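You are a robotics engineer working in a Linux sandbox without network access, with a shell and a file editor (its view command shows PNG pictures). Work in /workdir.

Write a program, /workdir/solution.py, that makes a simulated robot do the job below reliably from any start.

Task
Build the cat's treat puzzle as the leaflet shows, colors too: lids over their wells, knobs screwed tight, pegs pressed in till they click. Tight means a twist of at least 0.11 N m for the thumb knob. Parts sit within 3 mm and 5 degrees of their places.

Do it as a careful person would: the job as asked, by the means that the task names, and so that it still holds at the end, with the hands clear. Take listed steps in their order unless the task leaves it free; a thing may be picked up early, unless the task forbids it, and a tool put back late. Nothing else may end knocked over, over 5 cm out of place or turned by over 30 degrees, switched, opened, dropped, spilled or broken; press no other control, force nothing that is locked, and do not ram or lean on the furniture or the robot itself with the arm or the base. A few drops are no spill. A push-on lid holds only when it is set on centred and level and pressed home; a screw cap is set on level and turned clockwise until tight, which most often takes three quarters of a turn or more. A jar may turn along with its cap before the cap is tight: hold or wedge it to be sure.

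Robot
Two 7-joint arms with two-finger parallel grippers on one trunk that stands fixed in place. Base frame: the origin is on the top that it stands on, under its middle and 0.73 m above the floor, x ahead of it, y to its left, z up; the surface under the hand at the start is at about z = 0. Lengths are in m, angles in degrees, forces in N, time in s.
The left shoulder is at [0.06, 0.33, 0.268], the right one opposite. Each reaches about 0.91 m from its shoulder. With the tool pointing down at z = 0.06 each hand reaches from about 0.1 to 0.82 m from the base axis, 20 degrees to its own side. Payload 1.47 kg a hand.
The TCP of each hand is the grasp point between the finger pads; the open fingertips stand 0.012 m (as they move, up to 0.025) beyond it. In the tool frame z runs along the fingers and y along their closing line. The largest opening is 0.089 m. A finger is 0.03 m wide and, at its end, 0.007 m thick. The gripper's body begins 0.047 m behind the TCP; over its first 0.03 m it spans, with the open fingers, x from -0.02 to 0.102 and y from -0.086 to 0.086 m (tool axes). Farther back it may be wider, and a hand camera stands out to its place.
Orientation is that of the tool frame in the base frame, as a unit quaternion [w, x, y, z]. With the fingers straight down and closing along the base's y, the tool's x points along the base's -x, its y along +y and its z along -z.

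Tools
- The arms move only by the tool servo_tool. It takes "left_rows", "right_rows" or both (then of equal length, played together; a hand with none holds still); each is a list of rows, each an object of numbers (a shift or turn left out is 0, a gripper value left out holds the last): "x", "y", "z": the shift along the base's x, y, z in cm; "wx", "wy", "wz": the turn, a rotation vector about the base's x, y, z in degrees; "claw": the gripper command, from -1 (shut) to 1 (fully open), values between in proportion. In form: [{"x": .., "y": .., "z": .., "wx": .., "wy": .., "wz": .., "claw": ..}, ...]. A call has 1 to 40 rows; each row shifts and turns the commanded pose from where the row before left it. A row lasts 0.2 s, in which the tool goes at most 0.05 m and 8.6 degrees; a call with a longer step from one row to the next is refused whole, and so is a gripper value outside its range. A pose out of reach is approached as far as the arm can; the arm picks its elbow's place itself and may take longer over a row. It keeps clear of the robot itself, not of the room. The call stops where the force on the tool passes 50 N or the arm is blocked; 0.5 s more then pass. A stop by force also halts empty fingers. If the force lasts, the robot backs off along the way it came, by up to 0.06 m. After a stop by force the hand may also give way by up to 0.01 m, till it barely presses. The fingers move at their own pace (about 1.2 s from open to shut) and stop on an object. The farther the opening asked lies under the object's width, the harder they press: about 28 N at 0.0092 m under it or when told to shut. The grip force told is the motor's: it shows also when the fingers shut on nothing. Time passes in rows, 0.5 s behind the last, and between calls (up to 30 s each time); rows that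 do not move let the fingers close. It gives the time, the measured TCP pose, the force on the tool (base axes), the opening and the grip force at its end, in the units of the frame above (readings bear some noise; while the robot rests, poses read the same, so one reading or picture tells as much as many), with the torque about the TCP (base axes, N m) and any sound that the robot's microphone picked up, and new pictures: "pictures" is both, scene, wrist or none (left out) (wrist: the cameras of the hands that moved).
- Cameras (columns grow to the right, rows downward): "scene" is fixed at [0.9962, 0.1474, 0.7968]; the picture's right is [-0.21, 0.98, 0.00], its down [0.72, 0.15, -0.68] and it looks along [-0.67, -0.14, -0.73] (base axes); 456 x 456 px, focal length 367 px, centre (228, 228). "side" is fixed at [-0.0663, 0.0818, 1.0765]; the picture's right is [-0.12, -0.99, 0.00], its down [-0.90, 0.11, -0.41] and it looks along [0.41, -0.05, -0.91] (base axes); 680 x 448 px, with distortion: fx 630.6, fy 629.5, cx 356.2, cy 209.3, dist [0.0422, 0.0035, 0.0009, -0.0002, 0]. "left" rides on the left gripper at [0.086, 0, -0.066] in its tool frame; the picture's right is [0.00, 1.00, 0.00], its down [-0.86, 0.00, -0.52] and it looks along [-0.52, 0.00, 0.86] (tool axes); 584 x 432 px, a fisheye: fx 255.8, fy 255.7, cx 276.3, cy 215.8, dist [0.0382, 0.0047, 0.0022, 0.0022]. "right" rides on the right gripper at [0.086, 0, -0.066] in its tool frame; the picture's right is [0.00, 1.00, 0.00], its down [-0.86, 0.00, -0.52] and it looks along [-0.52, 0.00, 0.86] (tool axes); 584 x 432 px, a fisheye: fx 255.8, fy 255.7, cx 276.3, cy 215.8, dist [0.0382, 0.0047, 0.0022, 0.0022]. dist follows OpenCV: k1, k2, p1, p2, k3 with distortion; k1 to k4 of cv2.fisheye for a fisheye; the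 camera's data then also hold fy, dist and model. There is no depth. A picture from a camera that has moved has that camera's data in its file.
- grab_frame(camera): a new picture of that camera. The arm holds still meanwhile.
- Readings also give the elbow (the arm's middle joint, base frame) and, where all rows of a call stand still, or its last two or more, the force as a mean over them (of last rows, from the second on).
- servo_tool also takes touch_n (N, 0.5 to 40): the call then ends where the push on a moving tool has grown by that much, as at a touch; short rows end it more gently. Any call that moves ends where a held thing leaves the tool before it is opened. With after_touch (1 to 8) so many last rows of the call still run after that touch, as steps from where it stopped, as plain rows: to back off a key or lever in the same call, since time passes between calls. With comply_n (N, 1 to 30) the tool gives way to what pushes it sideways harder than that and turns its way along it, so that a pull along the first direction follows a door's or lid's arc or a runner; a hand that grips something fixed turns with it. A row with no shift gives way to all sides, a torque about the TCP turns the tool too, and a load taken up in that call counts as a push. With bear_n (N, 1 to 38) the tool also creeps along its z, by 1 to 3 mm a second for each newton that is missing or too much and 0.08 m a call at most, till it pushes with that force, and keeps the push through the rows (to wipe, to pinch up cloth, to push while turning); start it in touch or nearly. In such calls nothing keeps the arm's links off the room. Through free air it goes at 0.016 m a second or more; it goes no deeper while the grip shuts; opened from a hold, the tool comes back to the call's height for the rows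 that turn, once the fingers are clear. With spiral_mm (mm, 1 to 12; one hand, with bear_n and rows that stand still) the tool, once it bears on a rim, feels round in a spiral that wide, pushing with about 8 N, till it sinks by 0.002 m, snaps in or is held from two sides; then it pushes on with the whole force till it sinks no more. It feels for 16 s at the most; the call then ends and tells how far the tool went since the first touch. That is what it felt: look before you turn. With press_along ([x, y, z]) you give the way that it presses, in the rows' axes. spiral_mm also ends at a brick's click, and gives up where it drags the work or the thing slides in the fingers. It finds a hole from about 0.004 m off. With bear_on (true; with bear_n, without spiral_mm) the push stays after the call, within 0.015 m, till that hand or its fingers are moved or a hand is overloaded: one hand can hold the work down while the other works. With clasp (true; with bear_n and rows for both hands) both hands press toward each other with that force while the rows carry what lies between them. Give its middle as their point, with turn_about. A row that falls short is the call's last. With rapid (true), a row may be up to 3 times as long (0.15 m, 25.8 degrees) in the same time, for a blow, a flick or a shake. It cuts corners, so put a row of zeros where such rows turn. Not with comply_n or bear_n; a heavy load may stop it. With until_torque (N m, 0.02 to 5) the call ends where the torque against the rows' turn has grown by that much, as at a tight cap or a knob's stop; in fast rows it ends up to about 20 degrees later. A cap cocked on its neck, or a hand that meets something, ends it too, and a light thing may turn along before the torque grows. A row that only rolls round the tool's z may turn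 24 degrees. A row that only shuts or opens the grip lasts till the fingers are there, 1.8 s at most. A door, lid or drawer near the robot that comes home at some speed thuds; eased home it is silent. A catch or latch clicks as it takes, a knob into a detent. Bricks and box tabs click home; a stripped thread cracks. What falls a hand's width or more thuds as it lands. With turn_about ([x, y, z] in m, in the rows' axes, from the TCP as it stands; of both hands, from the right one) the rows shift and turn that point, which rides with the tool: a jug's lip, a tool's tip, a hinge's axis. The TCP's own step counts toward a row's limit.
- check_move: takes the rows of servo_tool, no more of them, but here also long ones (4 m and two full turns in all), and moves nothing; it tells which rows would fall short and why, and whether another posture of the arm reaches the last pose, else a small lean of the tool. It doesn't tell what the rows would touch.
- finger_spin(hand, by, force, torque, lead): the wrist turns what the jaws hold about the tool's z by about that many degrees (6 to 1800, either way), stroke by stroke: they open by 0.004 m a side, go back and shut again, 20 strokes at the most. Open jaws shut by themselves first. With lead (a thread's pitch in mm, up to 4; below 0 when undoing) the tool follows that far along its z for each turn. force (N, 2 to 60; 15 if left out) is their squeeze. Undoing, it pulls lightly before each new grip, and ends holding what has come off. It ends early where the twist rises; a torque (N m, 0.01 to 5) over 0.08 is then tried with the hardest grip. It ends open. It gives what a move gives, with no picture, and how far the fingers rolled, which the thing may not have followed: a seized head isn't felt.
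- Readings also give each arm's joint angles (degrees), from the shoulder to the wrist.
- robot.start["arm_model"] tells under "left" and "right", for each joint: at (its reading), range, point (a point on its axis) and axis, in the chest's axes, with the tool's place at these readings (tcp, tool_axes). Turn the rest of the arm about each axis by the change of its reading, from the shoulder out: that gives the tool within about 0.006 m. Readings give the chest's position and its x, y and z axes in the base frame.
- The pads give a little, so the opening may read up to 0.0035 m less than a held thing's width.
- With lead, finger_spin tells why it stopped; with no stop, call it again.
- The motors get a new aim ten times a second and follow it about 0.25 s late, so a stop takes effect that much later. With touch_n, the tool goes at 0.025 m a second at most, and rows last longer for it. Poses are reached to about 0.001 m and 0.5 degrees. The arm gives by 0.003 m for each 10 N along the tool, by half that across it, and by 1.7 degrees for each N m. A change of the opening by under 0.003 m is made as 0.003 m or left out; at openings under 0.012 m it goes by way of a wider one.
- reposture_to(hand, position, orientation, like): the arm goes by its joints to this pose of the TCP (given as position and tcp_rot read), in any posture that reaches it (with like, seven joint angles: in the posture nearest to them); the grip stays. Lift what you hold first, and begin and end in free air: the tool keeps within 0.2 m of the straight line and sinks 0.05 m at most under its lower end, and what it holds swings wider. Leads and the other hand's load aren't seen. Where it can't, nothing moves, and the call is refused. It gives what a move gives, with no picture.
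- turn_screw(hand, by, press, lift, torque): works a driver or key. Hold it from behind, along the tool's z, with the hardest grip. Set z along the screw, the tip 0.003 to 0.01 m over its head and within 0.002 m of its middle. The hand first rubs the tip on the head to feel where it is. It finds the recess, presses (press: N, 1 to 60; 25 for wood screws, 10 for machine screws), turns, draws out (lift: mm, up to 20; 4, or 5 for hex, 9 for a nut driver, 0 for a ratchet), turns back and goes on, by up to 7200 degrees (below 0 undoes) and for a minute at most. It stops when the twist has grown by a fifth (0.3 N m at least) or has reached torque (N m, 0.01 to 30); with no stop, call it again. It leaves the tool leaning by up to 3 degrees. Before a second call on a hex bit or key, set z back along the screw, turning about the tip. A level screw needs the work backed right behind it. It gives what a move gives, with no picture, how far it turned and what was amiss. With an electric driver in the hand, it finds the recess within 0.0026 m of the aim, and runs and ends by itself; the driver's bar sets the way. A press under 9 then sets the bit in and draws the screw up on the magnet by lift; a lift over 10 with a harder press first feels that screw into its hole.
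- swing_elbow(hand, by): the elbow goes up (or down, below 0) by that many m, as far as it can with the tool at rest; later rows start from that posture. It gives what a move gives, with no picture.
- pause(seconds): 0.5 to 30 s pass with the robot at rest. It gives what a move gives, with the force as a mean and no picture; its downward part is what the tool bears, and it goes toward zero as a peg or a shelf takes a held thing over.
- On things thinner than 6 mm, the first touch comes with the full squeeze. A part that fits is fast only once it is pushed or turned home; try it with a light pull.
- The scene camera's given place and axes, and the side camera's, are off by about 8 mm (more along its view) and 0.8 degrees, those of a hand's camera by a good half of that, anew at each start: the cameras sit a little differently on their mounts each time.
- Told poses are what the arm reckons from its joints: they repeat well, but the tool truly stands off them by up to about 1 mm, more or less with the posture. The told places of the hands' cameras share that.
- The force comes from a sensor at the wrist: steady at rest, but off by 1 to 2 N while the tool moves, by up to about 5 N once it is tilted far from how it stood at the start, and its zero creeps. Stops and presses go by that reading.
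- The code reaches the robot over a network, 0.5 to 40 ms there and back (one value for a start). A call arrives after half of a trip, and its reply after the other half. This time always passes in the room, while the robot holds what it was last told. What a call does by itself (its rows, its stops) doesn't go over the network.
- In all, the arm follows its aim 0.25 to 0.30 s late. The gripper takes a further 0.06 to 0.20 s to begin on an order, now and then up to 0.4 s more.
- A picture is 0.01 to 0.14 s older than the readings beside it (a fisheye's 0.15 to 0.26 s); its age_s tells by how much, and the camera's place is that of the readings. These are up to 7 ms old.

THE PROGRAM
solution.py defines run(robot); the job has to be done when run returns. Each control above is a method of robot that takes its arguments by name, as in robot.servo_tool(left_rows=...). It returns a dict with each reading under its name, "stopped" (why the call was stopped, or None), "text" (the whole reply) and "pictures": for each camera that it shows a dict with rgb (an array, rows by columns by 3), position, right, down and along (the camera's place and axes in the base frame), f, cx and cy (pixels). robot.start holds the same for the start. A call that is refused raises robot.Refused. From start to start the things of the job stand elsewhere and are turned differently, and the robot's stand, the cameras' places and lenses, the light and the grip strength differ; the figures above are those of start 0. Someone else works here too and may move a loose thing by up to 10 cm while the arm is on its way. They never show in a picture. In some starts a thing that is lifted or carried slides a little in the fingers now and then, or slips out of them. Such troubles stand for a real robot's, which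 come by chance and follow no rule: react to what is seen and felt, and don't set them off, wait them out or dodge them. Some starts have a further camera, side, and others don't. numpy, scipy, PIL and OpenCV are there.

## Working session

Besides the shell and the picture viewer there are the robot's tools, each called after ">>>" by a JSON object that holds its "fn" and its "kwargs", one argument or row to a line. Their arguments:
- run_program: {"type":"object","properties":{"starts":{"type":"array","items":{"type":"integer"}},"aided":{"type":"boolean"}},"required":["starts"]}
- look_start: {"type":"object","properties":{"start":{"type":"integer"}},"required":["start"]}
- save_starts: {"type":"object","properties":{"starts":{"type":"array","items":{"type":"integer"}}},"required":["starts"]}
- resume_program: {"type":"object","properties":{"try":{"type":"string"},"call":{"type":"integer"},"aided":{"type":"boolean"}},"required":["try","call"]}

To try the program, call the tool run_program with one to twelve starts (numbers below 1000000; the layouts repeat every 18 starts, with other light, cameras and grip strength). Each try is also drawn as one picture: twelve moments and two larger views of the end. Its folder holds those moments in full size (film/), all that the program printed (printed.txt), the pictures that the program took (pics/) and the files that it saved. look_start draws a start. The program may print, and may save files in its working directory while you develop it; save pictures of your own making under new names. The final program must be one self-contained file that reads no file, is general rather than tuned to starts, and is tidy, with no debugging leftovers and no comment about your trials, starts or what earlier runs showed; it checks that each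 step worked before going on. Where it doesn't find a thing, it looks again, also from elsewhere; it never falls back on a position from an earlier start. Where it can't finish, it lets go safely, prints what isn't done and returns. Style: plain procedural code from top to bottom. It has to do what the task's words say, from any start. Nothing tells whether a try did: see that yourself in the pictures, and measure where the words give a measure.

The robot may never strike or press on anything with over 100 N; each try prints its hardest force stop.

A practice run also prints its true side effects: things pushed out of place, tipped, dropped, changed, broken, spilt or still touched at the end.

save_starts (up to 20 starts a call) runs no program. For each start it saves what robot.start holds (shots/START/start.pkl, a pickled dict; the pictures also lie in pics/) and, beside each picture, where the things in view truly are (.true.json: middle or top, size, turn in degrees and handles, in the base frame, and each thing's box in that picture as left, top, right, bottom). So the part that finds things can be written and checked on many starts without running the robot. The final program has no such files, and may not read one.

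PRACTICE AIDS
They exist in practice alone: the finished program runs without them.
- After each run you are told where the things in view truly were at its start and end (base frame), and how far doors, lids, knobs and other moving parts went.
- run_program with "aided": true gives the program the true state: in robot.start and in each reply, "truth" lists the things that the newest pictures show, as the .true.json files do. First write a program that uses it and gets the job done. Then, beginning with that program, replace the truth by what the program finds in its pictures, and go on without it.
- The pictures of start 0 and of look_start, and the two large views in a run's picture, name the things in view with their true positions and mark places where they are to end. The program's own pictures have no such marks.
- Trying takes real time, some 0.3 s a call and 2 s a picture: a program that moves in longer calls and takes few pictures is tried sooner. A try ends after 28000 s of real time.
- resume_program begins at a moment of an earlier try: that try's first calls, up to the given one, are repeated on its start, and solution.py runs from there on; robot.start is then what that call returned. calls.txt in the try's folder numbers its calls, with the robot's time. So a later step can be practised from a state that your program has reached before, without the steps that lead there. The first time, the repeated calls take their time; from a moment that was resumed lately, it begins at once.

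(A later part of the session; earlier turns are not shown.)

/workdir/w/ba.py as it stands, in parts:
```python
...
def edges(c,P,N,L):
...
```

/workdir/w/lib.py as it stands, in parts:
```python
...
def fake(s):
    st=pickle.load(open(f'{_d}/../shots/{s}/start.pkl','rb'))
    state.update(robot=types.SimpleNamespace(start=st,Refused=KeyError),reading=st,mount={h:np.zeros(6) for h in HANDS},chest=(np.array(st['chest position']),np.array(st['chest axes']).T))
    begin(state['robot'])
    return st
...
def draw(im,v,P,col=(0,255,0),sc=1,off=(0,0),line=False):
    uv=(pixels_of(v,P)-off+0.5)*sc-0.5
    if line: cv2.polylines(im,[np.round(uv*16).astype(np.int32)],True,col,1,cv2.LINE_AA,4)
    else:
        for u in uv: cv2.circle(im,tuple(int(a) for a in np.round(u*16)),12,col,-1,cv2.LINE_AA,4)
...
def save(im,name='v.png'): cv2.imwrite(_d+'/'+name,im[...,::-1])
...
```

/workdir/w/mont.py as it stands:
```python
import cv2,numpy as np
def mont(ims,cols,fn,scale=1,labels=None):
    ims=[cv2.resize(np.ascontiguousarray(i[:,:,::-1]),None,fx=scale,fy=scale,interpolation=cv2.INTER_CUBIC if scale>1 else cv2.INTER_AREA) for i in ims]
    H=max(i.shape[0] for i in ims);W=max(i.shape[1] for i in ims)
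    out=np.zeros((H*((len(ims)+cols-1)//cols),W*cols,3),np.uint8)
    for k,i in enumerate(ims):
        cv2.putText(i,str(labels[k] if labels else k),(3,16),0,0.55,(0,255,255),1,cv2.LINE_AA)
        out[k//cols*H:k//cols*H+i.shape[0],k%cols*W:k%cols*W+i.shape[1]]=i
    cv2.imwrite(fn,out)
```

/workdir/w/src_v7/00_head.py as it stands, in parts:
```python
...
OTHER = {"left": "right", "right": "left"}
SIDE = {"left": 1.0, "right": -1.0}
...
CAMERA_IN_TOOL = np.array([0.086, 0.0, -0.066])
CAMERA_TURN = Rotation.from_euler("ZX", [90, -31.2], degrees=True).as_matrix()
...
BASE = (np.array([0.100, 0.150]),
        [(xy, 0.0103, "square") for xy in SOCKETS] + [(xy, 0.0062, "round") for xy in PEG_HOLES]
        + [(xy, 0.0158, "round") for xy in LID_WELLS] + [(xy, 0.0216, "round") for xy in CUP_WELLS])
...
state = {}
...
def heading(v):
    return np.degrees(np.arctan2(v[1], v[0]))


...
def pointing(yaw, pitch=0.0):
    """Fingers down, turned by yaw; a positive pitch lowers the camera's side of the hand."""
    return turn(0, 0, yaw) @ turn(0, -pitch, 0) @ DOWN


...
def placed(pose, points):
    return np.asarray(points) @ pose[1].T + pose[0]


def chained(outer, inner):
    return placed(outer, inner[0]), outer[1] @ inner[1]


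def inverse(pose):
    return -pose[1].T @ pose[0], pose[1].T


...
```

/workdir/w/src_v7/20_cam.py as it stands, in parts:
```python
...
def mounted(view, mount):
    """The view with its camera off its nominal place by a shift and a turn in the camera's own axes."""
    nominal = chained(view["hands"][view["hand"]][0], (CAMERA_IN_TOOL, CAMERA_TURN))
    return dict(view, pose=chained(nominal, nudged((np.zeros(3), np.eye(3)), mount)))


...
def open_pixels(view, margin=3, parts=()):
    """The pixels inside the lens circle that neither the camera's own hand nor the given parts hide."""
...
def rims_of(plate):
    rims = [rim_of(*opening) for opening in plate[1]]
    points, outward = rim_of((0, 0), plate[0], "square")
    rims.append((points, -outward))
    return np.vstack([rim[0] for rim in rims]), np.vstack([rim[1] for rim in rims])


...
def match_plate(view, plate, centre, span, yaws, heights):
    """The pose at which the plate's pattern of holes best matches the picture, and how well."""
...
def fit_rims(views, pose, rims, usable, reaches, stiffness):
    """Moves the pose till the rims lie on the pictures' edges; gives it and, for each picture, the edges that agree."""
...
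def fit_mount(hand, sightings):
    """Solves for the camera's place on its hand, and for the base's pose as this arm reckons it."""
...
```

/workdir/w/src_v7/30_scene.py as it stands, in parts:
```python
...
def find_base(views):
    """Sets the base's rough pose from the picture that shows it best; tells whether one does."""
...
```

>>> {"fn": "run_program", "kwargs": {
  "starts": [2016,2017,2018,2019,2020,2021],
  "aided": false
}}

```text
start 2016: the program ran to its end; ended at 1328 s after 690 calls; force stops 0; side effects: none; picture: runs/031_start2016/film.png
truly, at the start (base frame, m): treat cup middle [0.206, 0.254, 0.028], turned 70.0 degrees; treat cup middle [0.206, 0.095, 0.028], turned -101.0 degrees; treat cup middle [0.253, 0.356, 0.028], turned 134.0 degrees; swivel lid middle [0.554, -0.324, 0.013], turned 61.0 degrees; swivel lid middle [0.361, -0.35, 0.015], turned 167.0 degrees; forked post middle [0.475, 0.35, 0.059], turned -90.0 degrees; forked post middle [0.475, 0.28, 0.059], turned -90.0 degrees; tipping drum middle [0.326, 0.447, 0.045], turned -176.0 degrees; tall peg middle [0.491, -0.097, 0.018], turned 125.0 degrees; short peg middle [0.339, -0.218, 0.018], turned 51.0 degrees; short peg middle [0.429, -0.347, 0.018], turned -114.0 degrees; tall peg middle [0.377, -0.247, 0.018], turned 86.0 degrees; thumb knob middle [0.22, -0.133, 0.019], turned 33.0 degrees; thumb knob middle [0.213, -0.246, 0.019], turned 65.0 degrees; puzzle base middle [0.365, 0.05, 0.033], turned -90.0 degrees; blue project board middle [0.36, 0.05, 0.013], turned -90.0 degrees
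truly, at the end (base frame, m): treat cup middle [0.302, 0.149, 0.039], turned 38.0 degrees; treat cup middle [0.302, 0.069, 0.039], turned -78.0 degrees; treat cup middle [0.302, -0.011, 0.039], turned 89.0 degrees; swivel lid middle [0.367, 0.05, 0.04], turned -90.0 degrees; swivel lid middle [0.366, 0.147, 0.04], turned -90.0 degrees; forked post middle [0.432, 0.081, 0.07], turned -90.0 degrees; forked post middle [0.432, 0.162, 0.07], turned -89.0 degrees; tipping drum middle [0.433, 0.122, 0.096], turned 90.0 degrees; tall peg middle [0.436, 0.01, 0.056], turned -92.0 degrees; short peg middle [0.404, -0.031, 0.048], turned -125.0 degrees; short peg middle [0.437, -0.071, 0.047], turned -149.0 degrees; tall peg middle [0.37, -0.071, 0.056], turned -171.0 degrees; thumb knob middle [0.366, 0.171, 0.057], turned -6.0 degrees; thumb knob middle [0.366, 0.074, 0.057], turned 70.0 degrees; red shorts middle [0.303, -0.529, 0.034], its own corners (two of the hem, then the upper outer ends) [[0.258, -0.519, 0.001], [0.267, -0.648, 0.001], [0.371, -0.648, 0.005], [0.397, -0.499, 0.002]], the middle of its top edge [0.324, -0.605, 0.001], 18% lying open; address label middle [0.24, 0.56, 0.077], turned -90.0 degrees

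start 2017: the program ran to its end; ended at 1366 s after 689 calls; force stops 1, the hardest at 50 N; side effects: none; picture: runs/031_start2017/film.png
truly, at the start (base frame, m): treat cup middle [0.142, 0.159, 0.028], turned 174.0 degrees; treat cup middle [0.198, 0.327, 0.028], turned 10.0 degrees; treat cup middle [0.171, 0.082, 0.028], turned -59.0 degrees; swivel lid middle [0.325, -0.229, 0.015], turned -90.0 degrees; swivel lid middle [0.366, -0.412, 0.013], turned -96.0 degrees; forked post middle [0.425, 0.3, 0.059], turned -90.0 degrees; forked post middle [0.425, 0.23, 0.059], turned -90.0 degrees; tipping drum middle [0.346, 0.368, 0.045], turned -21.0 degrees; tall peg middle [0.405, -0.177, 0.018], turned 118.0 degrees; short peg middle [0.55, -0.325, 0.009], turned -155.0 degrees; short peg middle [0.284, -0.304, 0.018], turned 155.0 degrees; tall peg middle [0.371, -0.33, 0.018], turned 124.0 degrees; thumb knob middle [0.263, -0.24, 0.019], turned -49.0 degrees; thumb knob middle [0.22, -0.394, 0.019], turned 23.0 degrees; treat puzzle leaflet middle [0.607, 0.0, 0.133], turned -90.0 degrees; puzzle base middle [0.315, 0.0, 0.033], turned -90.0 degrees
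truly, at the end (base frame, m): treat cup middle [0.253, 0.1, 0.039], turned 171.0 degrees; treat cup middle [0.253, 0.02, 0.039], turned -28.0 degrees; treat cup middle [0.253, -0.061, 0.039], turned -20.0 degrees; swivel lid middle [0.317, 0.099, 0.04], turned -90.0 degrees; swivel lid middle [0.317, 0.001, 0.04], turned -90.0 degrees; forked post middle [0.383, 0.032, 0.07], turned -90.0 degrees; forked post middle [0.382, 0.112, 0.07], turned -90.0 degrees; tipping drum middle [0.382, 0.072, 0.096], turned -90.0 degrees; tall peg middle [0.32, -0.12, 0.056], turned -150.0 degrees; short peg middle [0.355, -0.08, 0.047], turned -143.0 degrees; short peg middle [0.387, -0.12, 0.047], turned -136.0 degrees; tall peg middle [0.386, -0.039, 0.056], turned 176.0 degrees; thumb knob middle [0.316, 0.122, 0.057], turned -45.0 degrees; thumb knob middle [0.316, 0.025, 0.057], turned 24.0 degrees; address label middle [0.19, 0.51, 0.077], turned -90.0 degrees; label feeder middle [0.216, 0.51, 0.04], turned -90.0 degrees

start 2018: the program ran to its end; ended at 1372 s after 707 calls; force stops 1, the hardest at 50 N; side effects: none; picture: runs/031_start2018/film.png
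truly, at the start (base frame, m): treat cup middle [0.227, 0.038, 0.028], turned 95.0 degrees; treat cup middle [0.29, 0.334, 0.028], turned -114.0 degrees; treat cup middle [0.218, 0.162, 0.028], turned -143.0 degrees; swivel lid middle [0.5, -0.358, 0.012], turned 172.0 degrees; swivel lid middle [0.374, -0.351, 0.015], turned 136.0 degrees; forked post middle [0.475, 0.35, 0.059], turned -90.0 degrees; forked post middle [0.475, 0.28, 0.059], turned -90.0 degrees; tipping drum middle [0.439, 0.426, 0.045], turned 179.0 degrees; tall peg middle [0.495, -0.003, 0.018], turned 155.0 degrees; short peg middle [0.517, -0.221, 0.018], turned 133.0 degrees; short peg middle [0.36, -0.278, 0.018], turned 142.0 degrees; tall peg middle [0.526, -0.283, 0.018], turned -178.0 degrees; thumb knob middle [0.195, -0.035, 0.019], turned 93.0 degrees; thumb knob middle [0.237, -0.294, 0.019], turned -18.0 degrees; puzzle base middle [0.365, 0.05, 0.033], turned -90.0 degrees; blue project board middle [0.36, 0.05, 0.013], turned -90.0 degrees
truly, at the end (base frame, m): treat cup middle [0.303, 0.15, 0.039], turned 76.0 degrees; treat cup middle [0.303, 0.07, 0.039], turned -109.0 degrees; treat cup middle [0.303, -0.01, 0.039], turned 169.0 degrees; swivel lid middle [0.367, 0.05, 0.04], turned -90.0 degrees; swivel lid middle [0.367, 0.148, 0.04], turned -90.0 degrees; forked post middle [0.433, 0.081, 0.07], turned -90.0 degrees; forked post middle [0.433, 0.162, 0.07], turned -90.0 degrees; tipping drum middle [0.433, 0.121, 0.096], turned 90.0 degrees; tall peg middle [0.437, 0.01, 0.056], turned -119.0 degrees; short peg middle [0.405, -0.03, 0.047], turned -95.0 degrees; short peg middle [0.437, -0.07, 0.047], turned -77.0 degrees; tall peg middle [0.37, -0.07, 0.056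], turned -128.0 degrees; thumb knob middle [0.367, 0.172, 0.057], turned 136.0 degrees; thumb knob middle [0.367, 0.075, 0.057], turned -1.0 degrees; red shorts middle [0.303, -0.529, 0.034], its own corners (two of the hem, then the upper outer ends) [[0.258, -0.519, 0.001], [0.267, -0.648, 0.001], [0.371, -0.648, 0.005], [0.397, -0.499, 0.002]], the middle of its top edge [0.324, -0.605, 0.001], 18% lying open; address label middle [0.24, 0.56, 0.077], turned -90.0 degrees

start 2019: the program ran to its end; ended at 1362 s after 667 calls; force stops 0; side effects: none; picture: runs/031_start2019/film.png
truly, at the start (base frame, m): treat cup middle [0.209, 0.199, 0.028], turned -17.0 degrees; treat cup middle [0.236, 0.43, 0.028], turned 69.0 degrees; treat cup middle [0.212, 0.075, 0.028], turned -155.0 degrees; swivel lid middle [0.395, -0.2, 0.015], turned 45.0 degrees; swivel lid middle [0.397, -0.343, 0.015], turned 60.0 degrees; forked post middle [0.475, 0.35, 0.059], turned -90.0 degrees; forked post middle [0.475, 0.28, 0.059], turned -90.0 degrees; tipping drum middle [0.506, 0.429, 0.045], turned 128.0 degrees; tall peg middle [0.496, -0.046, 0.018], turned -145.0 degrees; short peg middle [0.537, -0.229, 0.018], turned 90.0 degrees; short peg middle [0.559, -0.325, 0.009], turned 103.0 degrees; tall peg middle [0.483, -0.346, 0.018], turned -103.0 degrees; thumb knob middle [0.197, -0.218, 0.019], turned -45.0 degrees; thumb knob middle [0.321, -0.316, 0.019], turned 148.0 degrees; puzzle base middle [0.365, 0.05, 0.033], turned -90.0 degrees; blue project board middle [0.36, 0.05, 0.013], turned -90.0 degrees
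truly, at the end (base frame, m): treat cup middle [0.303, 0.15, 0.039], turned -16.0 degrees; treat cup middle [0.303, 0.07, 0.039], turned -160.0 degrees; treat cup middle [0.304, -0.011, 0.039], turned -127.0 degrees; swivel lid middle [0.368, 0.052, 0.04], turned -90.0 degrees; swivel lid middle [0.367, 0.148, 0.04], turned -91.0 degrees; forked post middle [0.433, 0.082, 0.07], turned -90.0 degrees; forked post middle [0.434, 0.162, 0.07], turned -90.0 degrees; tipping drum middle [0.434, 0.122, 0.096], turned 90.0 degrees; tall peg middle [0.437, 0.01, 0.056], turned -105.0 degrees; short peg middle [0.437, -0.07, 0.047], turned -156.0 degrees; short peg middle [0.405, -0.03, 0.047], turned -137.0 degrees; tall peg middle [0.37, -0.07, 0.056], turned -97.0 degrees; thumb knob middle [0.367, 0.075, 0.057], turned -55.0 degrees; thumb knob middle [0.367, 0.172, 0.057], turned -160.0 degrees; red shorts middle [0.303, -0.529, 0.034], its own corners (two of the hem, then the upper outer ends) [[0.258, -0.519, 0.001], [0.267, -0.648, 0.001], [0.371, -0.648, 0.005], [0.397, -0.499, 0.002]], the middle of its top edge [0.324, -0.605, 0.001], 18% lying open; address label middle [0.24, 0.56, 0.077], turned -90.0 degrees

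start 2020: the program ran to its end; ended at 430 s after 241 calls; force stops 0; side effects: none; picture: runs/031_start2020/film.png
truly, at the start (base frame, m): treat cup middle [0.218, 0.125, 0.028], turned -99.0 degrees; treat cup middle [0.203, 0.364, 0.028], turned -168.0 degrees; treat cup middle [0.297, 0.293, 0.028], turned 47.0 degrees; swivel lid middle [0.538, -0.354, 0.014], turned -132.0 degrees; swivel lid middle [0.395, -0.268, 0.015], turned -54.0 degrees; forked post middle [0.475, 0.35, 0.059], turned -90.0 degrees; forked post middle [0.475, 0.28, 0.059], turned -90.0 degrees; tipping drum middle [0.332, 0.377, 0.045], turned -173.0 degrees; tall peg middle [0.522, -0.047, 0.018], turned 171.0 degrees; short peg middle [0.528, -0.244, 0.018], turned 165.0 degrees; short peg middle [0.434, -0.341, 0.018], turned -30.0 degrees; tall peg middle [0.528, -0.205, 0.018], turned -71.0 degrees; thumb knob middle [0.194, -0.233, 0.019], turned 176.0 degrees; thumb knob middle [0.241, -0.322, 0.019], turned 135.0 degrees; puzzle base middle [0.365, 0.05, 0.033], turned -90.0 degrees; blue project board middle [0.36, 0.05, 0.013], turned -90.0 degrees
truly, at the end (base frame, m): treat cup middle [0.218, 0.125, 0.028], turned -99.0 degrees; treat cup middle [0.203, 0.364, 0.028], turned -168.0 degrees; treat cup middle [0.297, 0.293, 0.028], turned 47.0 degrees; swivel lid middle [0.538, -0.354, 0.014], turned -132.0 degrees; swivel lid middle [0.395, -0.268, 0.015], turned -54.0 degrees; forked post middle [0.475, 0.35, 0.059], turned -90.0 degrees; forked post middle [0.475, 0.28, 0.059], turned -90.0 degrees; tipping drum middle [0.332, 0.377, 0.045], turned -173.0 degrees; tall peg middle [0.522, -0.047, 0.018], turned 171.0 degrees;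 short peg middle [0.528, -0.244, 0.018], turned 165.0 degrees; short peg middle [0.434, -0.341, 0.018], turned -30.0 degrees; tall peg middle [0.528, -0.205, 0.018], turned -71.0 degrees; thumb knob middle [0.194, -0.233, 0.019], turned 176.0 degrees; thumb knob middle [0.241, -0.322, 0.019], turned 135.0 degrees; puzzle base middle [0.365, 0.05, 0.033], turned -90.0 degrees; blue project board middle [0.36, 0.05, 0.013], turned -90.0 degrees
Nothing is done: the puzzle base, its board or the leaflet could not be made out.

start 2021: the program ran to its end; ended at 1234 s after 612 calls; force stops 0; side effects: none; picture: runs/031_start2021/film.png
truly, at the start (base frame, m): treat cup middle [0.195, 0.359, 0.028], turned -48.0 degrees; treat cup middle [0.293, 0.302, 0.028], turned 165.0 degrees; treat cup middle [0.204, 0.153, 0.028], turned -144.0 degrees; swivel lid middle [0.375, -0.179, 0.015], turned -90.0 degrees; swivel lid middle [0.432, -0.288, 0.015], turned 82.0 degrees; forked post middle [0.475, 0.35, 0.059], turned -90.0 degrees; forked post middle [0.475, 0.28, 0.059], turned -90.0 degrees; tipping drum middle [0.368, 0.413, 0.045], turned -127.0 degrees; tall peg middle [0.524, -0.147, 0.018], turned 166.0 degrees; short peg middle [0.374, -0.395, 0.009], turned 143.0 degrees; short peg middle [0.534, -0.288, 0.018], turned -177.0 degrees; tall peg middle [0.409, -0.366, 0.009], turned -105.0 degrees; thumb knob middle [0.218, -0.16, 0.019], turned 169.0 degrees; thumb knob middle [0.26, -0.332, 0.019], turned 80.0 degrees; puzzle base middle [0.365, 0.05, 0.033], turned -90.0 degrees; treat puzzle leaflet middle [0.657, 0.05, 0.133], turned -90.0 degrees
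truly, at the end (base frame, m): treat cup middle [0.303, 0.149, 0.039], turned -83.0 degrees; treat cup middle [0.303, 0.069, 0.039], turned 126.0 degrees; treat cup middle [0.303, -0.011, 0.039], turned -112.0 degrees; swivel lid middle [0.368, 0.148, 0.04], turned -90.0 degrees; swivel lid middle [0.367, 0.051, 0.04], turned -89.0 degrees; forked post middle [0.433, 0.082, 0.07], turned -90.0 degrees; forked post middle [0.433, 0.162, 0.07], turned -90.0 degrees; tipping drum middle [0.434, 0.123, 0.096], turned -90.0 degrees; tall peg middle [0.437, 0.01, 0.056], turned -76.0 degrees; short peg middle [0.405, -0.03, 0.047], turned 161.0 degrees; short peg middle [0.437, -0.07, 0.047], turned -142.0 degrees; tall peg middle [0.37, -0.07, 0.056], turned -167.0 degrees; thumb knob middle [0.367, 0.172, 0.057], turned -159.0 degrees; thumb knob middle [0.367, 0.075, 0.057], turned 146.0 degrees; red shorts middle [0.303, -0.529, 0.034], its own corners (two of the hem, then the upper outer ends) [[0.258, -0.519, 0.001], [0.267, -0.648, 0.001], [0.371, -0.648, 0.005], [0.397, -0.499, 0.002]], the middle of its top edge [0.324, -0.605, 0.001], 18% lying open; address label middle [0.24, 0.56, 0.077], turned -90.0 degrees
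```

View /workdir/runs/031_start2020/film.png

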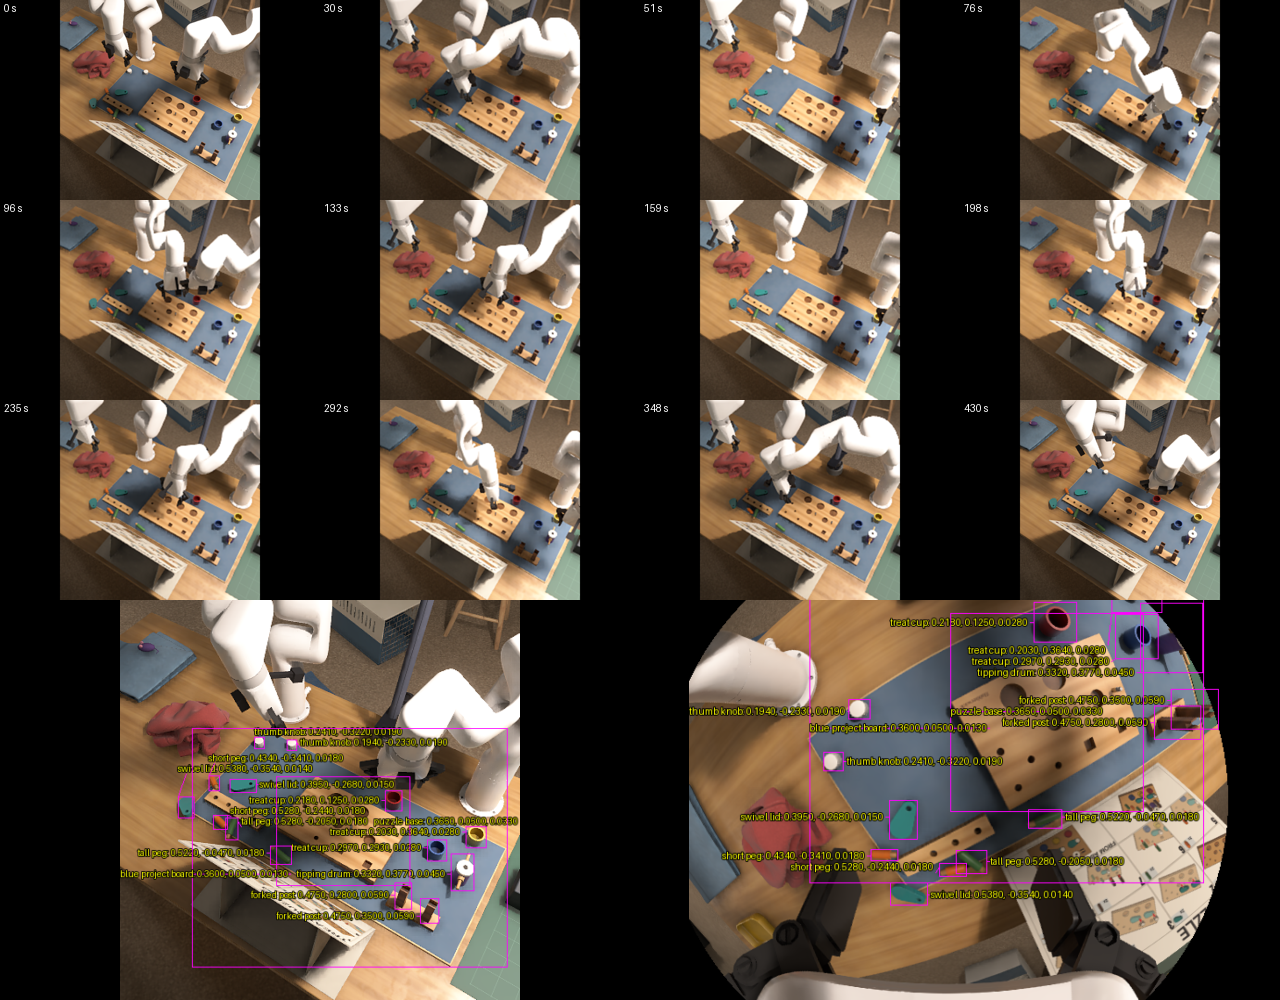

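```bash
cd /workdir/w; ls ../runs/031_start2020 ; ls ../runs/031_start2020/pics | grep png | tr '\n' ' '; cat src/20_cam.py src/50_leaflet.py
```

```text
calls.txt
film
film.png
pics
printed.txt
solution.py
000_left.png 000_right.png 000_scene.png 000_side.png 006_left.png 010_left.png 014_left.png 017_left.png 021_left.png 025_left.png 029_left.png 033_left.png 036_left.png 042_right.png 046_right.png 049_right.png 053_right.png 057_right.png 060_right.png 064_right.png 068_right.png 074_left.png 076_right.png 081_left.png 085_left.png 088_left.png 092_left.png 095_left.png 099_left.png 103_left.png 107_left.png 110_left.png 115_right.png 119_right.png 122_right.png 126_right.png 129_right.png 133_right.png 136_right.png 140_right.png 145_left.png 147_right.png 152_left.png 155_left.png 158_left.png 162_left.png 165_left.png 168_left.png 172_left.png 175_left.png 178_left.png 183_right.png 186_right.png 190_right.png 193_right.png 196_right.png 199_right.png 203_right.png 206_right.png 211_left.png 213_right.png 218_left.png 221_left.png 224_left.png 227_left.png 231_left.png 234_left.png 238_left.png 241_left.png 244_left.png 249_right.png 252_right.png 255_right.png 259_right.png 262_right.png 266_right.png 269_right.png 272_right.png 277_left.png 279_right.png # ---------------------------------------------------------------- cameras

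def as_view(hand, picture):
    """A hand camera's picture, with the hands' poses and openings and the camera's pose that follows from them."""
    view = dict(picture, hand=hand, hands={name: (tool_pose(name), opening_of(name)) for name in HANDS})
    return mounted(view, state["mount"][hand])


def mounted(view, mount):
    """The view with its camera off its nominal place by a shift and a turn in the camera's own axes."""
    nominal = chained(view["hands"][view["hand"]][0], (CAMERA_IN_TOOL, CAMERA_TURN))
    return dict(view, pose=chained(nominal, nudged((np.zeros(3), np.eye(3)), mount)))


def shoot(hand):
    command("pause", seconds=0.6)
    return as_view(hand, command("grab_frame", camera=hand)["pictures"][hand])


def fisheye_gain(view, angle):
    return np.polyval(np.r_[view["dist"][::-1], 1.0], angle ** 2)


def pixels_of(view, points):
    local = (np.asarray(points) - view["pose"][0]) @ view["pose"][1]
    radius = np.hypot(local[..., 0], local[..., 1]) + 1e-12
    angle = np.arctan2(radius, local[..., 2])
    scale = (angle * fisheye_gain(view, angle) / radius)[..., None]
    return local[..., :2] * scale * [view["f"], view["fy"]] + [view["cx"], view["cy"]]


def rays_of(view, pixels):
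    flat = (np.asarray(pixels, float) - [view["cx"], view["cy"]]) / [view["f"], view["fy"]]
    radius = np.linalg.norm(flat, axis=-1, keepdims=True) + 1e-12
    angle = radius
    for _ in range(6):
        angle = radius / fisheye_gain(view, angle)
    return np.concatenate([flat / radius * np.sin(angle), np.cos(angle)], -1) @ view["pose"][1].T


def points_at_height(view, pixels, z):
    rays = rays_of(view, pixels)
    return view["pose"][0] + rays * ((z - view["pose"][0][2]) / np.minimum(rays[..., 2:], -1e-3))


def paint_hull(mask, view, points, value=1):
    """Fills the outline of those points that lie before the camera."""
    points = points[unit(points - view["pose"][0]) @ view["pose"][1][:, 2] > 0.1]
    if len(points) > 2:
        cv2.fillConvexPoly(mask, cv2.convexHull(np.round(pixels_of(view, points)).astype(np.int32)), value)


def open_pixels(view, margin=3, parts=()):
    """The pixels inside the lens circle that neither the camera's own hand nor the given parts hide."""
    height, width = view["rgb"].shape[:2]
    rows, columns = np.mgrid[:height, :width]
    hidden = (np.hypot(columns - view["cx"], rows - view["cy"]) > 1.1 * view["f"]).astype(np.uint8)
    tool, opening = view["hands"][view["hand"]]
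    for low, high in hand_boxes(opening)[:11]:
        paint_hull(hidden, view, placed(tool, box_points(low, high, 0.02)))
    for part in parts:
        for _, points in KINDS[part["kind"]]["pieces"]:
            paint_hull(hidden, view, placed(part["pose"], points))
    hidden[[0, -1]] = 1
    hidden[:, [0, -1]] = 1
    return cv2.dilate(hidden, np.ones((2 * margin + 1,) * 2, np.uint8)) == 0


def sampled(image, pixels):
    """The image at these pixels, interpolated; 0 outside."""
    if not pixels.size:
        return np.zeros(pixels.shape[:-1] + image.shape[2:], np.float32)
    grid = pixels.astype(np.float32).reshape(len(pixels), -1, 2)
    values = cv2.remap(np.asarray(image, np.float32), grid, None, cv2.INTER_LINEAR)
    return values.reshape(pixels.shape[:-1] + image.shape[2:])


def edges_near(image, pixels, normals, reach):
    """Where the image rises most steeply along each normal, how steeply, and whether within reach."""
    offsets = np.arange(-reach - 0.5, reach + 0.51, 0.5)
    profile = sampled(image, pixels[:, None] + offsets[:, None] * normals[:, None])
    slope = profile[:, 2:] - profile[:, :-2]
    best = slope.argmax(1)
    inner = np.clip(best, 1, slope.shape[1] - 2)
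    before, peak, after = (slope[np.arange(len(best)), inner + k] for k in (-1, 0, 1))
    fine = np.clip(0.5 * (before - after) / np.minimum(before - 2 * peak + after, -1e-9), -1, 1)
    return pixels + (offsets[inner + 1] + 0.5 * fine)[:, None] * normals, peak, best == inner


def looking_at(target, distance, yaw, pitch):
    """The tool's pose that puts the target in the middle of its camera's picture."""
    rotation = pointing(yaw, pitch)
    return np.asarray(target) - rotation @ (CAMERA_IN_TOOL + distance * CAMERA_AXIS), rotation


# ---------------------------------------------------------------- wooden plates with holes: the base and the rack

def rim_of(centre, half, shape):
    """Points on the rim of an opening, and the directions from there onto the wood."""
    if shape == "round":
        outward = ring(1.0, count=24)
        return outward * half + [*centre, 0], outward
    half = np.r_[np.ones(2) * half, 0]
    sides = ring(1.0, count=4).round()
    along = np.linspace(-0.7, 0.7, 6) if half[1] < 0.05 else np.linspace(-0.9, 0.9, 30)
    points = [(side + s * np.cross(UP, side)) * half + [*centre, 0] for side in sides for s in along]
    return np.array(points), np.repeat(sides, len(along), 0)


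def rims_of(plate):
    rims = [rim_of(*opening) for opening in plate[1]]
    points, outward = rim_of((0, 0), plate[0], "square")
    rims.append((points, -outward))
    return np.vstack([rim[0] for rim in rims]), np.vstack([rim[1] for rim in rims])


def wood_at(plate, xy):
    """1 where a point in the plane of the plate's top lies on its wood, else 0."""
    wood = (np.abs(xy) < plate[0]).all(-1)
    for centre, half, shape in plate[1]:
        wood &= np.linalg.norm(xy - centre, ord=2 if shape == "round" else np.inf, axis=-1) > half
    return wood.astype(np.float32)


def detail_of(image, weight, blur=6):
    """The image less its local mean, where it has weight."""
    mean = cv2.GaussianBlur(image * weight, (0, 0), blur) / (cv2.GaussianBlur(weight, (0, 0), blur) + 1e-3)
    return (image - mean) * weight


def match_plate(view, plate, centre, span, yaws, heights):
    """The pose at which the plate's pattern of holes best matches the picture, and how well."""
    cell = 0.002
    redness = np.log(view["rgb"][..., 0] + 12.0)
    usable = open_pixels(view, margin=10)
    reach = np.arange(-96, 97) * cell
    local = np.stack(np.meshgrid(reach, reach, indexing="ij"), -1)
    patterns = []
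    for yaw in yaws:
        xy = local @ turn(0, 0, yaw)[:2, :2]
        patterns.append(detail_of(wood_at(plate, xy), (np.abs(xy) < plate[0] + 0.008).all(-1).astype(np.float32)))
    wide = np.arange(-96 - int(span / cell), 97 + int(span / cell)) * cell
    best = (None, -1.0)
    for z in heights:
        grid = np.stack(np.meshgrid(centre[0] + wide, centre[1] + wide, [z], indexing="ij"), -1)[:, :, 0]
        pixels = pixels_of(view, grid)
        detail = np.tanh(3 * detail_of(sampled(redness, pixels), sampled(usable, pixels)))
        for yaw, pattern in zip(yaws, patterns):
            scores = cv2.matchTemplate(detail, pattern, cv2.TM_CCORR) / (pattern ** 2).sum()
            i, j = np.unravel_index(scores.argmax(), scores.shape)
            if scores[i, j] > best[1]:
                best = ((grid[i + 96, j + 96], turn(0, 0, yaw)), float(scores[i, j]))
    return best


def rim_edges(view, pose, rims, reach, usable):
    """The rim points that show as an edge in the picture: (points, their pixels, the edges' normals)."""
    points, outward = rims
    pixels = pixels_of(view, placed(pose, points))
    along = unit(pixels_of(view, placed(pose, points + 1e-4 * np.cross(outward, UP))) - pixels)
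    normals = along[:, ::-1] * [1, -1]
    normals *= np.sign(((pixels_of(view, placed(pose, points + 1e-4 * outward)) - pixels) * normals).sum(1))[:, None]
    red = cv2.GaussianBlur(view["rgb"][..., 0].astype(np.float32), (0, 0), 0.7)
    found, slope, within = edges_near(red, pixels, normals, reach)
    keep = within & (slope > 1 + 0.05 * sampled(red, found + 2 * normals)) & (sampled(usable, pixels) > 0.99)
    return points[keep], found[keep], normals[keep]


def rim_errors(view, pose, edges):
    points, found, normals = edges
    return ((pixels_of(view, placed(pose, points)) - found) * normals).sum(1)


def fit_rims(views, pose, rims, usable, reaches, stiffness):
    """Moves the pose till the rims lie on the pictures' edges; gives it and, for each picture, the edges that agree."""
    def errors(change):
        misses = [rim_errors(view, nudged(pose, change), found) for view, found in zip(views, edges)]
        return np.concatenate(misses + [change * stiffness])

    change = np.zeros(6)
    for reach in reaches:
        edges = [rim_edges(view, nudged(pose, change), rims, reach, mask) for view, mask in zip(views, usable)]
        change = least_squares(errors, change, loss="cauchy", f_scale=max(0.3, reach / 6), x_scale=1e-3, max_nfev=25).x
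    pose = nudged(pose, change)
    return pose, [tuple(column[np.abs(rim_errors(view, pose, found)) < 0.7] for column in found)
                  for view, found in zip(views, edges)]


def fit_mount(hand, sightings):
    """Solves for the camera's place on its hand, and for the base's pose as this arm reckons it."""
    def errors(values):
        pose = nudged(state["base"], values[6:])
        misses = [rim_errors(mounted(view, values[:6]), pose, edges) for view, edges in sightings]
        return np.concatenate(misses + [values[:6] * 20, values[9:11] * 1000])

    fit = least_squares(errors, np.zeros(12), loss="soft_l1", f_scale=0.3, x_scale=1e-3)
    state["mount"][hand] = fit.x[:6]
    return nudged(state["base"], fit.x[6:]), float(np.median(np.abs(fit.fun)))


def sight_base(view):
    """The base's rims in a picture from a camera that may not be calibrated yet, or None."""
    (position, rotation), yaw = state["base"], heading(state["base"][1][:, 0])
    pose, score = match_plate(view, BASE, position, 0.03, yaw + np.arange(-3, 3.1, 1.5),
                             position[2] + np.arange(-0.012, 0.0121, 0.004))
    pose, (edges,) = fit_rims([view], pose, rims_of(BASE), [open_pixels(view, margin=14)], (6, 4, 3, 2), 10)
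    return (pose, edges) if len(edges[0]) > 150 else None


# ---------------------------------------------------------------- the leaflet

def plan_colours(view, leaflet):
    """Red and blue against green at each cup well and peg hole of the leaflet's plan, or None."""
    cell = 0.0005
    heights, sideways = np.meshgrid(np.arange(-0.02, 0.15, cell), np.arange(-0.22, 0.02, cell), indexing="ij")
    pixels = pixels_of(view, placed(leaflet, np.stack([0 * heights, sideways, heights], -1)))
    flat = np.log(cv2.GaussianBlur(sampled(view["rgb"], pixels), (0, 0), 1.5) + 5)
    half = np.round(BASE[0] * PLAN_SCALE / cell).astype(int)
    pattern = np.pad(np.ones(2 * half, np.float32), 8)
    matches = cv2.matchTemplate(np.abs(flat[..., 0] - flat[..., 2]).clip(0, 0.6), pattern, cv2.TM_CCOEFF_NORMED)
    if matches.max() < 0.6:
        return None
    middle = np.array(np.unravel_index(matches.argmax(), matches.shape)) + half + 8
    spots = np.round(middle + np.array(CUP_WELLS + PEG_HOLES) * PLAN_SCALE / cell).astype(int)
    shades = flat[spots[:, 0], spots[:, 1]]
    return shades[:, [0, 2]] - shades[:, [1]]


def read_leaflet(hand):
    """The colour for each cup well and the kind for each peg hole, or None."""
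    park(OTHER[hand])
    leaflet = leaflet_pose()
    poses = [pose for distance in (0.20, 0.24, 0.28)
             for pose in viewpoints(hand, placed(leaflet, PLAN_MIDDLE), distance, pitches=(0, 15))
             if pose[1] @ CAMERA_AXIS @ leaflet[1][:, 0] > 0.6]
    for pose in poses[:6]:
        colours = plan_colours(shoot(hand), leaflet) if travel(hand, pose) else None
        if colours is not None:
            cups, pegs = colours[:3], colours[3:, 0]
            order = np.argsort(pegs)
            blue, red, yellow = np.argmin(cups[:, 0]), np.argmax(cups[:, 0]), np.argmin(cups[:, 1])
            if len({blue, red, yellow}) == 3 and pegs[order[2]] - pegs[order[1]] > 0.2:
                return ([{blue: "blue", red: "red", yellow: "yellow"}[k] for k in range(3)],
                        ["tall peg" if k in order[:2] else "short peg" for k in range(4)])
    return None


def step_for(kind, xy, z, engage, stop=0.0, colour=None, after=()):
    """A step: the part, its seat on the base, how far over the seat it begins to engage and stops sliding freely,
    and the steps that it rests on."""
    return {"kind": kind, "colour": colour or KINDS[kind]["colours"][0], "seat": (np.array([*xy, z]), turn(0, 0, 90)),
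            "engage": engage, "stop": stop, "after": after, "done": False}


def steps_for(cup_colours, peg_kinds):
    """The leaflet's steps in their order."""
    lids = [step_for("lid", xy, 0, STUD_HEIGHT) for xy in LID_WELLS]
    knobs = [step_for("knob", xy, KNOB_SEAT, STUD_HEIGHT - KNOB_SEAT, THREAD_START - KNOB_SEAT, after=[lid])
             for xy, lid in zip(STUDS, lids)]
    cups = [step_for("cup", xy, -WELL_DEPTH, WELL_DEPTH, colour=colour) for xy, colour in zip(CUP_WELLS, cup_colours)]
    pegs = [step_for(kind, xy, -TENON, TENON, CLICK_TRAVEL) for kind in ("short peg", "tall peg")
            for xy, wanted in zip(PEG_HOLES, peg_kinds) if wanted == kind]
    posts = [step_for("post", xy, -WELL_DEPTH, WELL_DEPTH) for xy in SOCKETS]
    drum = step_for("drum", np.mean(SOCKETS, axis=0), FORK_FLOOR - WELL_DEPTH + AXLE_RADIUS - AXLE_HEIGHT,
                    FORK_DEPTH + COLLAR_RADIUS - AXLE_RADIUS, after=posts)
    return lids + knobs + cups + pegs + posts + [drum]
```

```bash
cd /workdir/w; cat ../runs/031_start2020/pics/042_right.json; echo; cat > pv.py <<'E'
from lib import *
def picview(run,name):
    d=json.load(open(f'/workdir/runs/{run}/pics/{name}.json'));hand=name.split('_')[1]
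    rgb=cv2.imread(f'/workdir/runs/{run}/pics/{name}.png')[...,::-1].copy()
    R=np.array([d['right'],d['down'],d['along']]).T;U,_,V=np.linalg.svd(R);R=U@V
    tool=chained((np.array(d['position']),R),inverse((CAMERA_IN_TOOL,CAMERA_TURN)))
    v=dict(d,rgb=rgb,hand=hand,dist=np.array(d['dist']),hands={hand:(tool,0.0888),OTHER[hand]:((np.array([0.4,0.43*SIDE[OTHER[hand]],0.3]),pointing(180)),0.0888)})
    return mounted(v,state['mount'][hand])
E
cat > t93.py <<'E'
from pv import *
fake(4);run='031_start2020'
print(find_base([picview(run,'000_left'),picview(run,'000_right')]),state['base'][0])
ims=[]
for hand,ns in (('left',(6,10,14,17,21)),('right',(42,46,49,53,57,60,64,68))):
    S=[]
    for n in ns:
        v=picview(run,f'{n:03d}_{hand}')
        (position, rotation), yaw = state["base"], heading(state["base"][1][:, 0])
        pose, score = match_plate(v, BASE, position, 0.03, yaw + np.arange(-3, 3.1, 1.5),position[2] + np.arange(-0.012, 0.0121, 0.004))
        p0=pose
        pose, (edges,) = fit_rims([v], pose, rims_of(BASE), [open_pixels(v, margin=14)], (6, 4, 3, 2), 10)
        print(hand,n,round(score,2),p0[0],pose[0],len(edges[0]))
        if len(edges[0])>150: S.append((v,edges))
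        if len(S)>=5:
            p,e=fit_mount(hand,S);print('  err',e,state['mount'][hand],p[0])
        if hand=='right':
            im=v['rgb'].copy();draw(im,v,placed(pose,edges[0]));ims.append(cv2.resize(im,None,fx=.66,fy=.66))
    if hand=='left': state['base']=p
ims.append(ims[0]*0)
save(np.vstack([np.hstack(ims[k:k+3]) for k in (0,3,6)]))
E
python3 t93.py
```

```text
{"position": [0.3226, 0.0497, 0.2909], "right": [0.011, 0.9999, -0.0006], "down": [0.9867, -0.0108, 0.1622], "along": [0.1621, -0.0023, -0.9868], "f": 255.8, "cx": 276.3, "cy": 215.8, "fy": 255.7, "dist": [0.0382, 0.0047, 0.0022, 0.0022], "model": "fisheye", "age_s": 0.236}
True [0.358 0.052 0.034]
left 6 0.92 [0.36  0.054 0.038] [0.3605 0.0532 0.0356] 295
left 10 1.17 [0.36  0.046 0.034] [0.3608 0.0479 0.0323] 353
left 14 0.94 [0.366 0.044 0.038] [0.3648 0.0456 0.0357] 289
left 17 1.03 [0.372 0.048 0.038] [0.3714 0.048  0.0348] 344
left 21 1.11 [0.366 0.042 0.034] [0.3658 0.0452 0.0314] 362
  err 0.21168805449343298 [-0.003   0.0033  0.0025 -0.0077  0.0032  0.0088] [0.3661 0.051  0.0341]
right 42 0.4 [0.3621 0.051  0.0381] [0.3634 0.0493 0.0385] 145
right 46 0.52 [0.3621 0.053  0.0381] [0.3619 0.0527 0.0363] 99
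right 49 0.38 [0.3641 0.051  0.0381] [0.3647 0.0492 0.0365] 108
right 53 0.42 [0.3641 0.051  0.0381] [0.3654 0.0495 0.0364] 164
right 57 0.45 [0.3661 0.055  0.0381] [0.3658 0.0509 0.0342] 118
right 60 0.55 [0.3641 0.051  0.0381] [0.3639 0.0502 0.0379] 192
right 64 0.43 [0.3621 0.051  0.0381] [0.3607 0.05   0.038 ] 133
right 68 0.5 [0.3641 0.051  0.0381] [0.3653 0.0502 0.0382] 161
```

View /workdir/w/v.png

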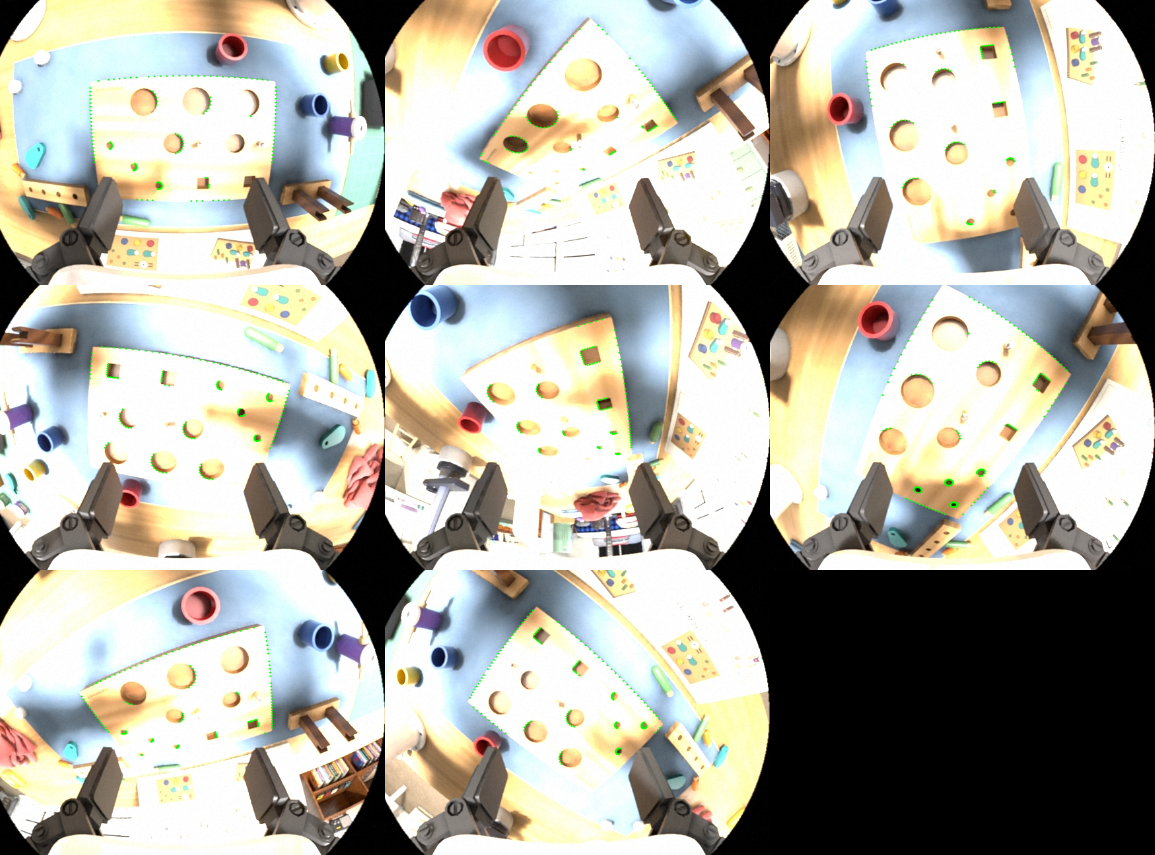

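```bash
cd /workdir/w; for s in 2016 2017 2018 2019 2020 2021; do for h in left right; do python3 -c "
import json;d=json.load(open('../runs/031_start$s/pics/000_$h.json'));print($s,'$h',{k:d[k] for k in('f','fy','cx','cy','dist')})"; done; done
```

```text
2016 left {'f': 255.8, 'fy': 255.7, 'cx': 276.3, 'cy': 215.8, 'dist': [0.0382, 0.0047, 0.0022, 0.0022]}
2016 right {'f': 255.8, 'fy': 255.7, 'cx': 276.3, 'cy': 215.8, 'dist': [0.0382, 0.0047, 0.0022, 0.0022]}
2017 left {'f': 255.8, 'fy': 255.7, 'cx': 276.3, 'cy': 215.8, 'dist': [0.0382, 0.0047, 0.0022, 0.0022]}
2017 right {'f': 255.8, 'fy': 255.7, 'cx': 276.3, 'cy': 215.8, 'dist': [0.0382, 0.0047, 0.0022, 0.0022]}
2018 left {'f': 255.8, 'fy': 255.7, 'cx': 276.3, 'cy': 215.8, 'dist': [0.0382, 0.0047, 0.0022, 0.0022]}
2018 right {'f': 255.8, 'fy': 255.7, 'cx': 276.3, 'cy': 215.8, 'dist': [0.0382, 0.0047, 0.0022, 0.0022]}
2019 left {'f': 255.8, 'fy': 255.7, 'cx': 276.3, 'cy': 215.8, 'dist': [0.0382, 0.0047, 0.0022, 0.0022]}
2019 right {'f': 255.8, 'fy': 255.7, 'cx': 276.3, 'cy': 215.8, 'dist': [0.0382, 0.0047, 0.0022, 0.0022]}
2020 left {'f': 255.8, 'fy': 255.7, 'cx': 276.3, 'cy': 215.8, 'dist': [0.0382, 0.0047, 0.0022, 0.0022]}
2020 right {'f': 255.8, 'fy': 255.7, 'cx': 276.3, 'cy': 215.8, 'dist': [0.0382, 0.0047, 0.0022, 0.0022]}
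2021 left {'f': 255.8, 'fy': 255.7, 'cx': 276.3, 'cy': 215.8, 'dist': [0.0382, 0.0047, 0.0022, 0.0022]}
2021 right {'f': 255.8, 'fy': 255.7, 'cx': 276.3, 'cy': 215.8, 'dist': [0.0382, 0.0047, 0.0022, 0.0022]}
```

>>> {"fn": "save_starts", "kwargs": {
  "starts": [3000,3001,3002,3003,3004,3005,3006,3007,3008,3009,3010,3011,3012,3013,3014,3015,3016,3017,3018,2020]
}}

```text
shots/3000: start.pkl, pics/000_scene.true.json, pics/000_right.true.json, pics/000_left.true.json, pics/000_side.true.json
shots/3001: start.pkl, pics/000_scene.true.json, pics/000_right.true.json, pics/000_left.true.json, pics/000_side.true.json
shots/3002: start.pkl, pics/000_scene.true.json, pics/000_right.true.json, pics/000_left.true.json, pics/000_side.true.json
shots/3003: start.pkl, pics/000_scene.true.json, pics/000_right.true.json, pics/000_left.true.json, pics/000_side.true.json
shots/3004: start.pkl, pics/000_scene.true.json, pics/000_right.true.json, pics/000_left.true.json, pics/000_side.true.json
shots/3005: start.pkl, pics/000_scene.true.json, pics/000_right.true.json, pics/000_left.true.json, pics/000_side.true.json
shots/3006: start.pkl, pics/000_scene.true.json, pics/000_right.true.json, pics/000_left.true.json, pics/000_side.true.json
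shots/3007: start.pkl, pics/000_scene.true.json, pics/000_right.true.json, pics/000_left.true.json, pics/000_side.true.json
shots/3008: start.pkl, pics/000_scene.true.json, pics/000_right.true.json, pics/000_left.true.json, pics/000_side.true.json
shots/3009: start.pkl, pics/000_scene.true.json, pics/000_right.true.json, pics/000_left.true.json, pics/000_side.true.json
shots/3010: start.pkl, pics/000_scene.true.json, pics/000_right.true.json, pics/000_left.true.json, pics/000_side.true.json
shots/3011: start.pkl, pics/000_scene.true.json, pics/000_right.true.json, pics/000_left.true.json, pics/000_side.true.json
shots/3012: start.pkl, pics/000_scene.true.json, pics/000_right.true.json, pics/000_left.true.json, pics/000_side.true.json
shots/3013: start.pkl, pics/000_scene.true.json, pics/000_right.true.json, pics/000_left.true.json, pics/000_side.true.json
shots/3014: start.pkl, pics/000_scene.true.json, pics/000_right.true.json, pics/000_left.true.json, pics/000_side.true.json
shots/3015: start.pkl, pics/000_scene.true.json, pics/000_right.true.json, pics/000_left.true.json, pics/000_side.true.json
shots/3016: start.pkl, pics/000_scene.true.json, pics/000_right.true.json, pics/000_left.true.json, pics/000_side.true.json
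shots/3017: start.pkl, pics/000_scene.true.json, pics/000_right.true.json, pics/000_left.true.json, pics/000_side.true.json
shots/3018: start.pkl, pics/000_scene.true.json, pics/000_right.true.json, pics/000_left.true.json, pics/000_side.true.json
shots/2020: start.pkl, pics/000_scene.true.json, pics/000_right.true.json, pics/000_left.true.json, pics/000_side.true.json
```

```bash
cd /workdir; ls shots | tr '\n' ' '
```

```text
0 1 10 11 12 13 14 15 16 17 2 2020 3 3000 3001 3002 3003 3004 3005 3006 3007 3008 3009 3010 3011 3012 3013 3014 3015 3016 3017 3018 4 5 6 7 8 9 
```

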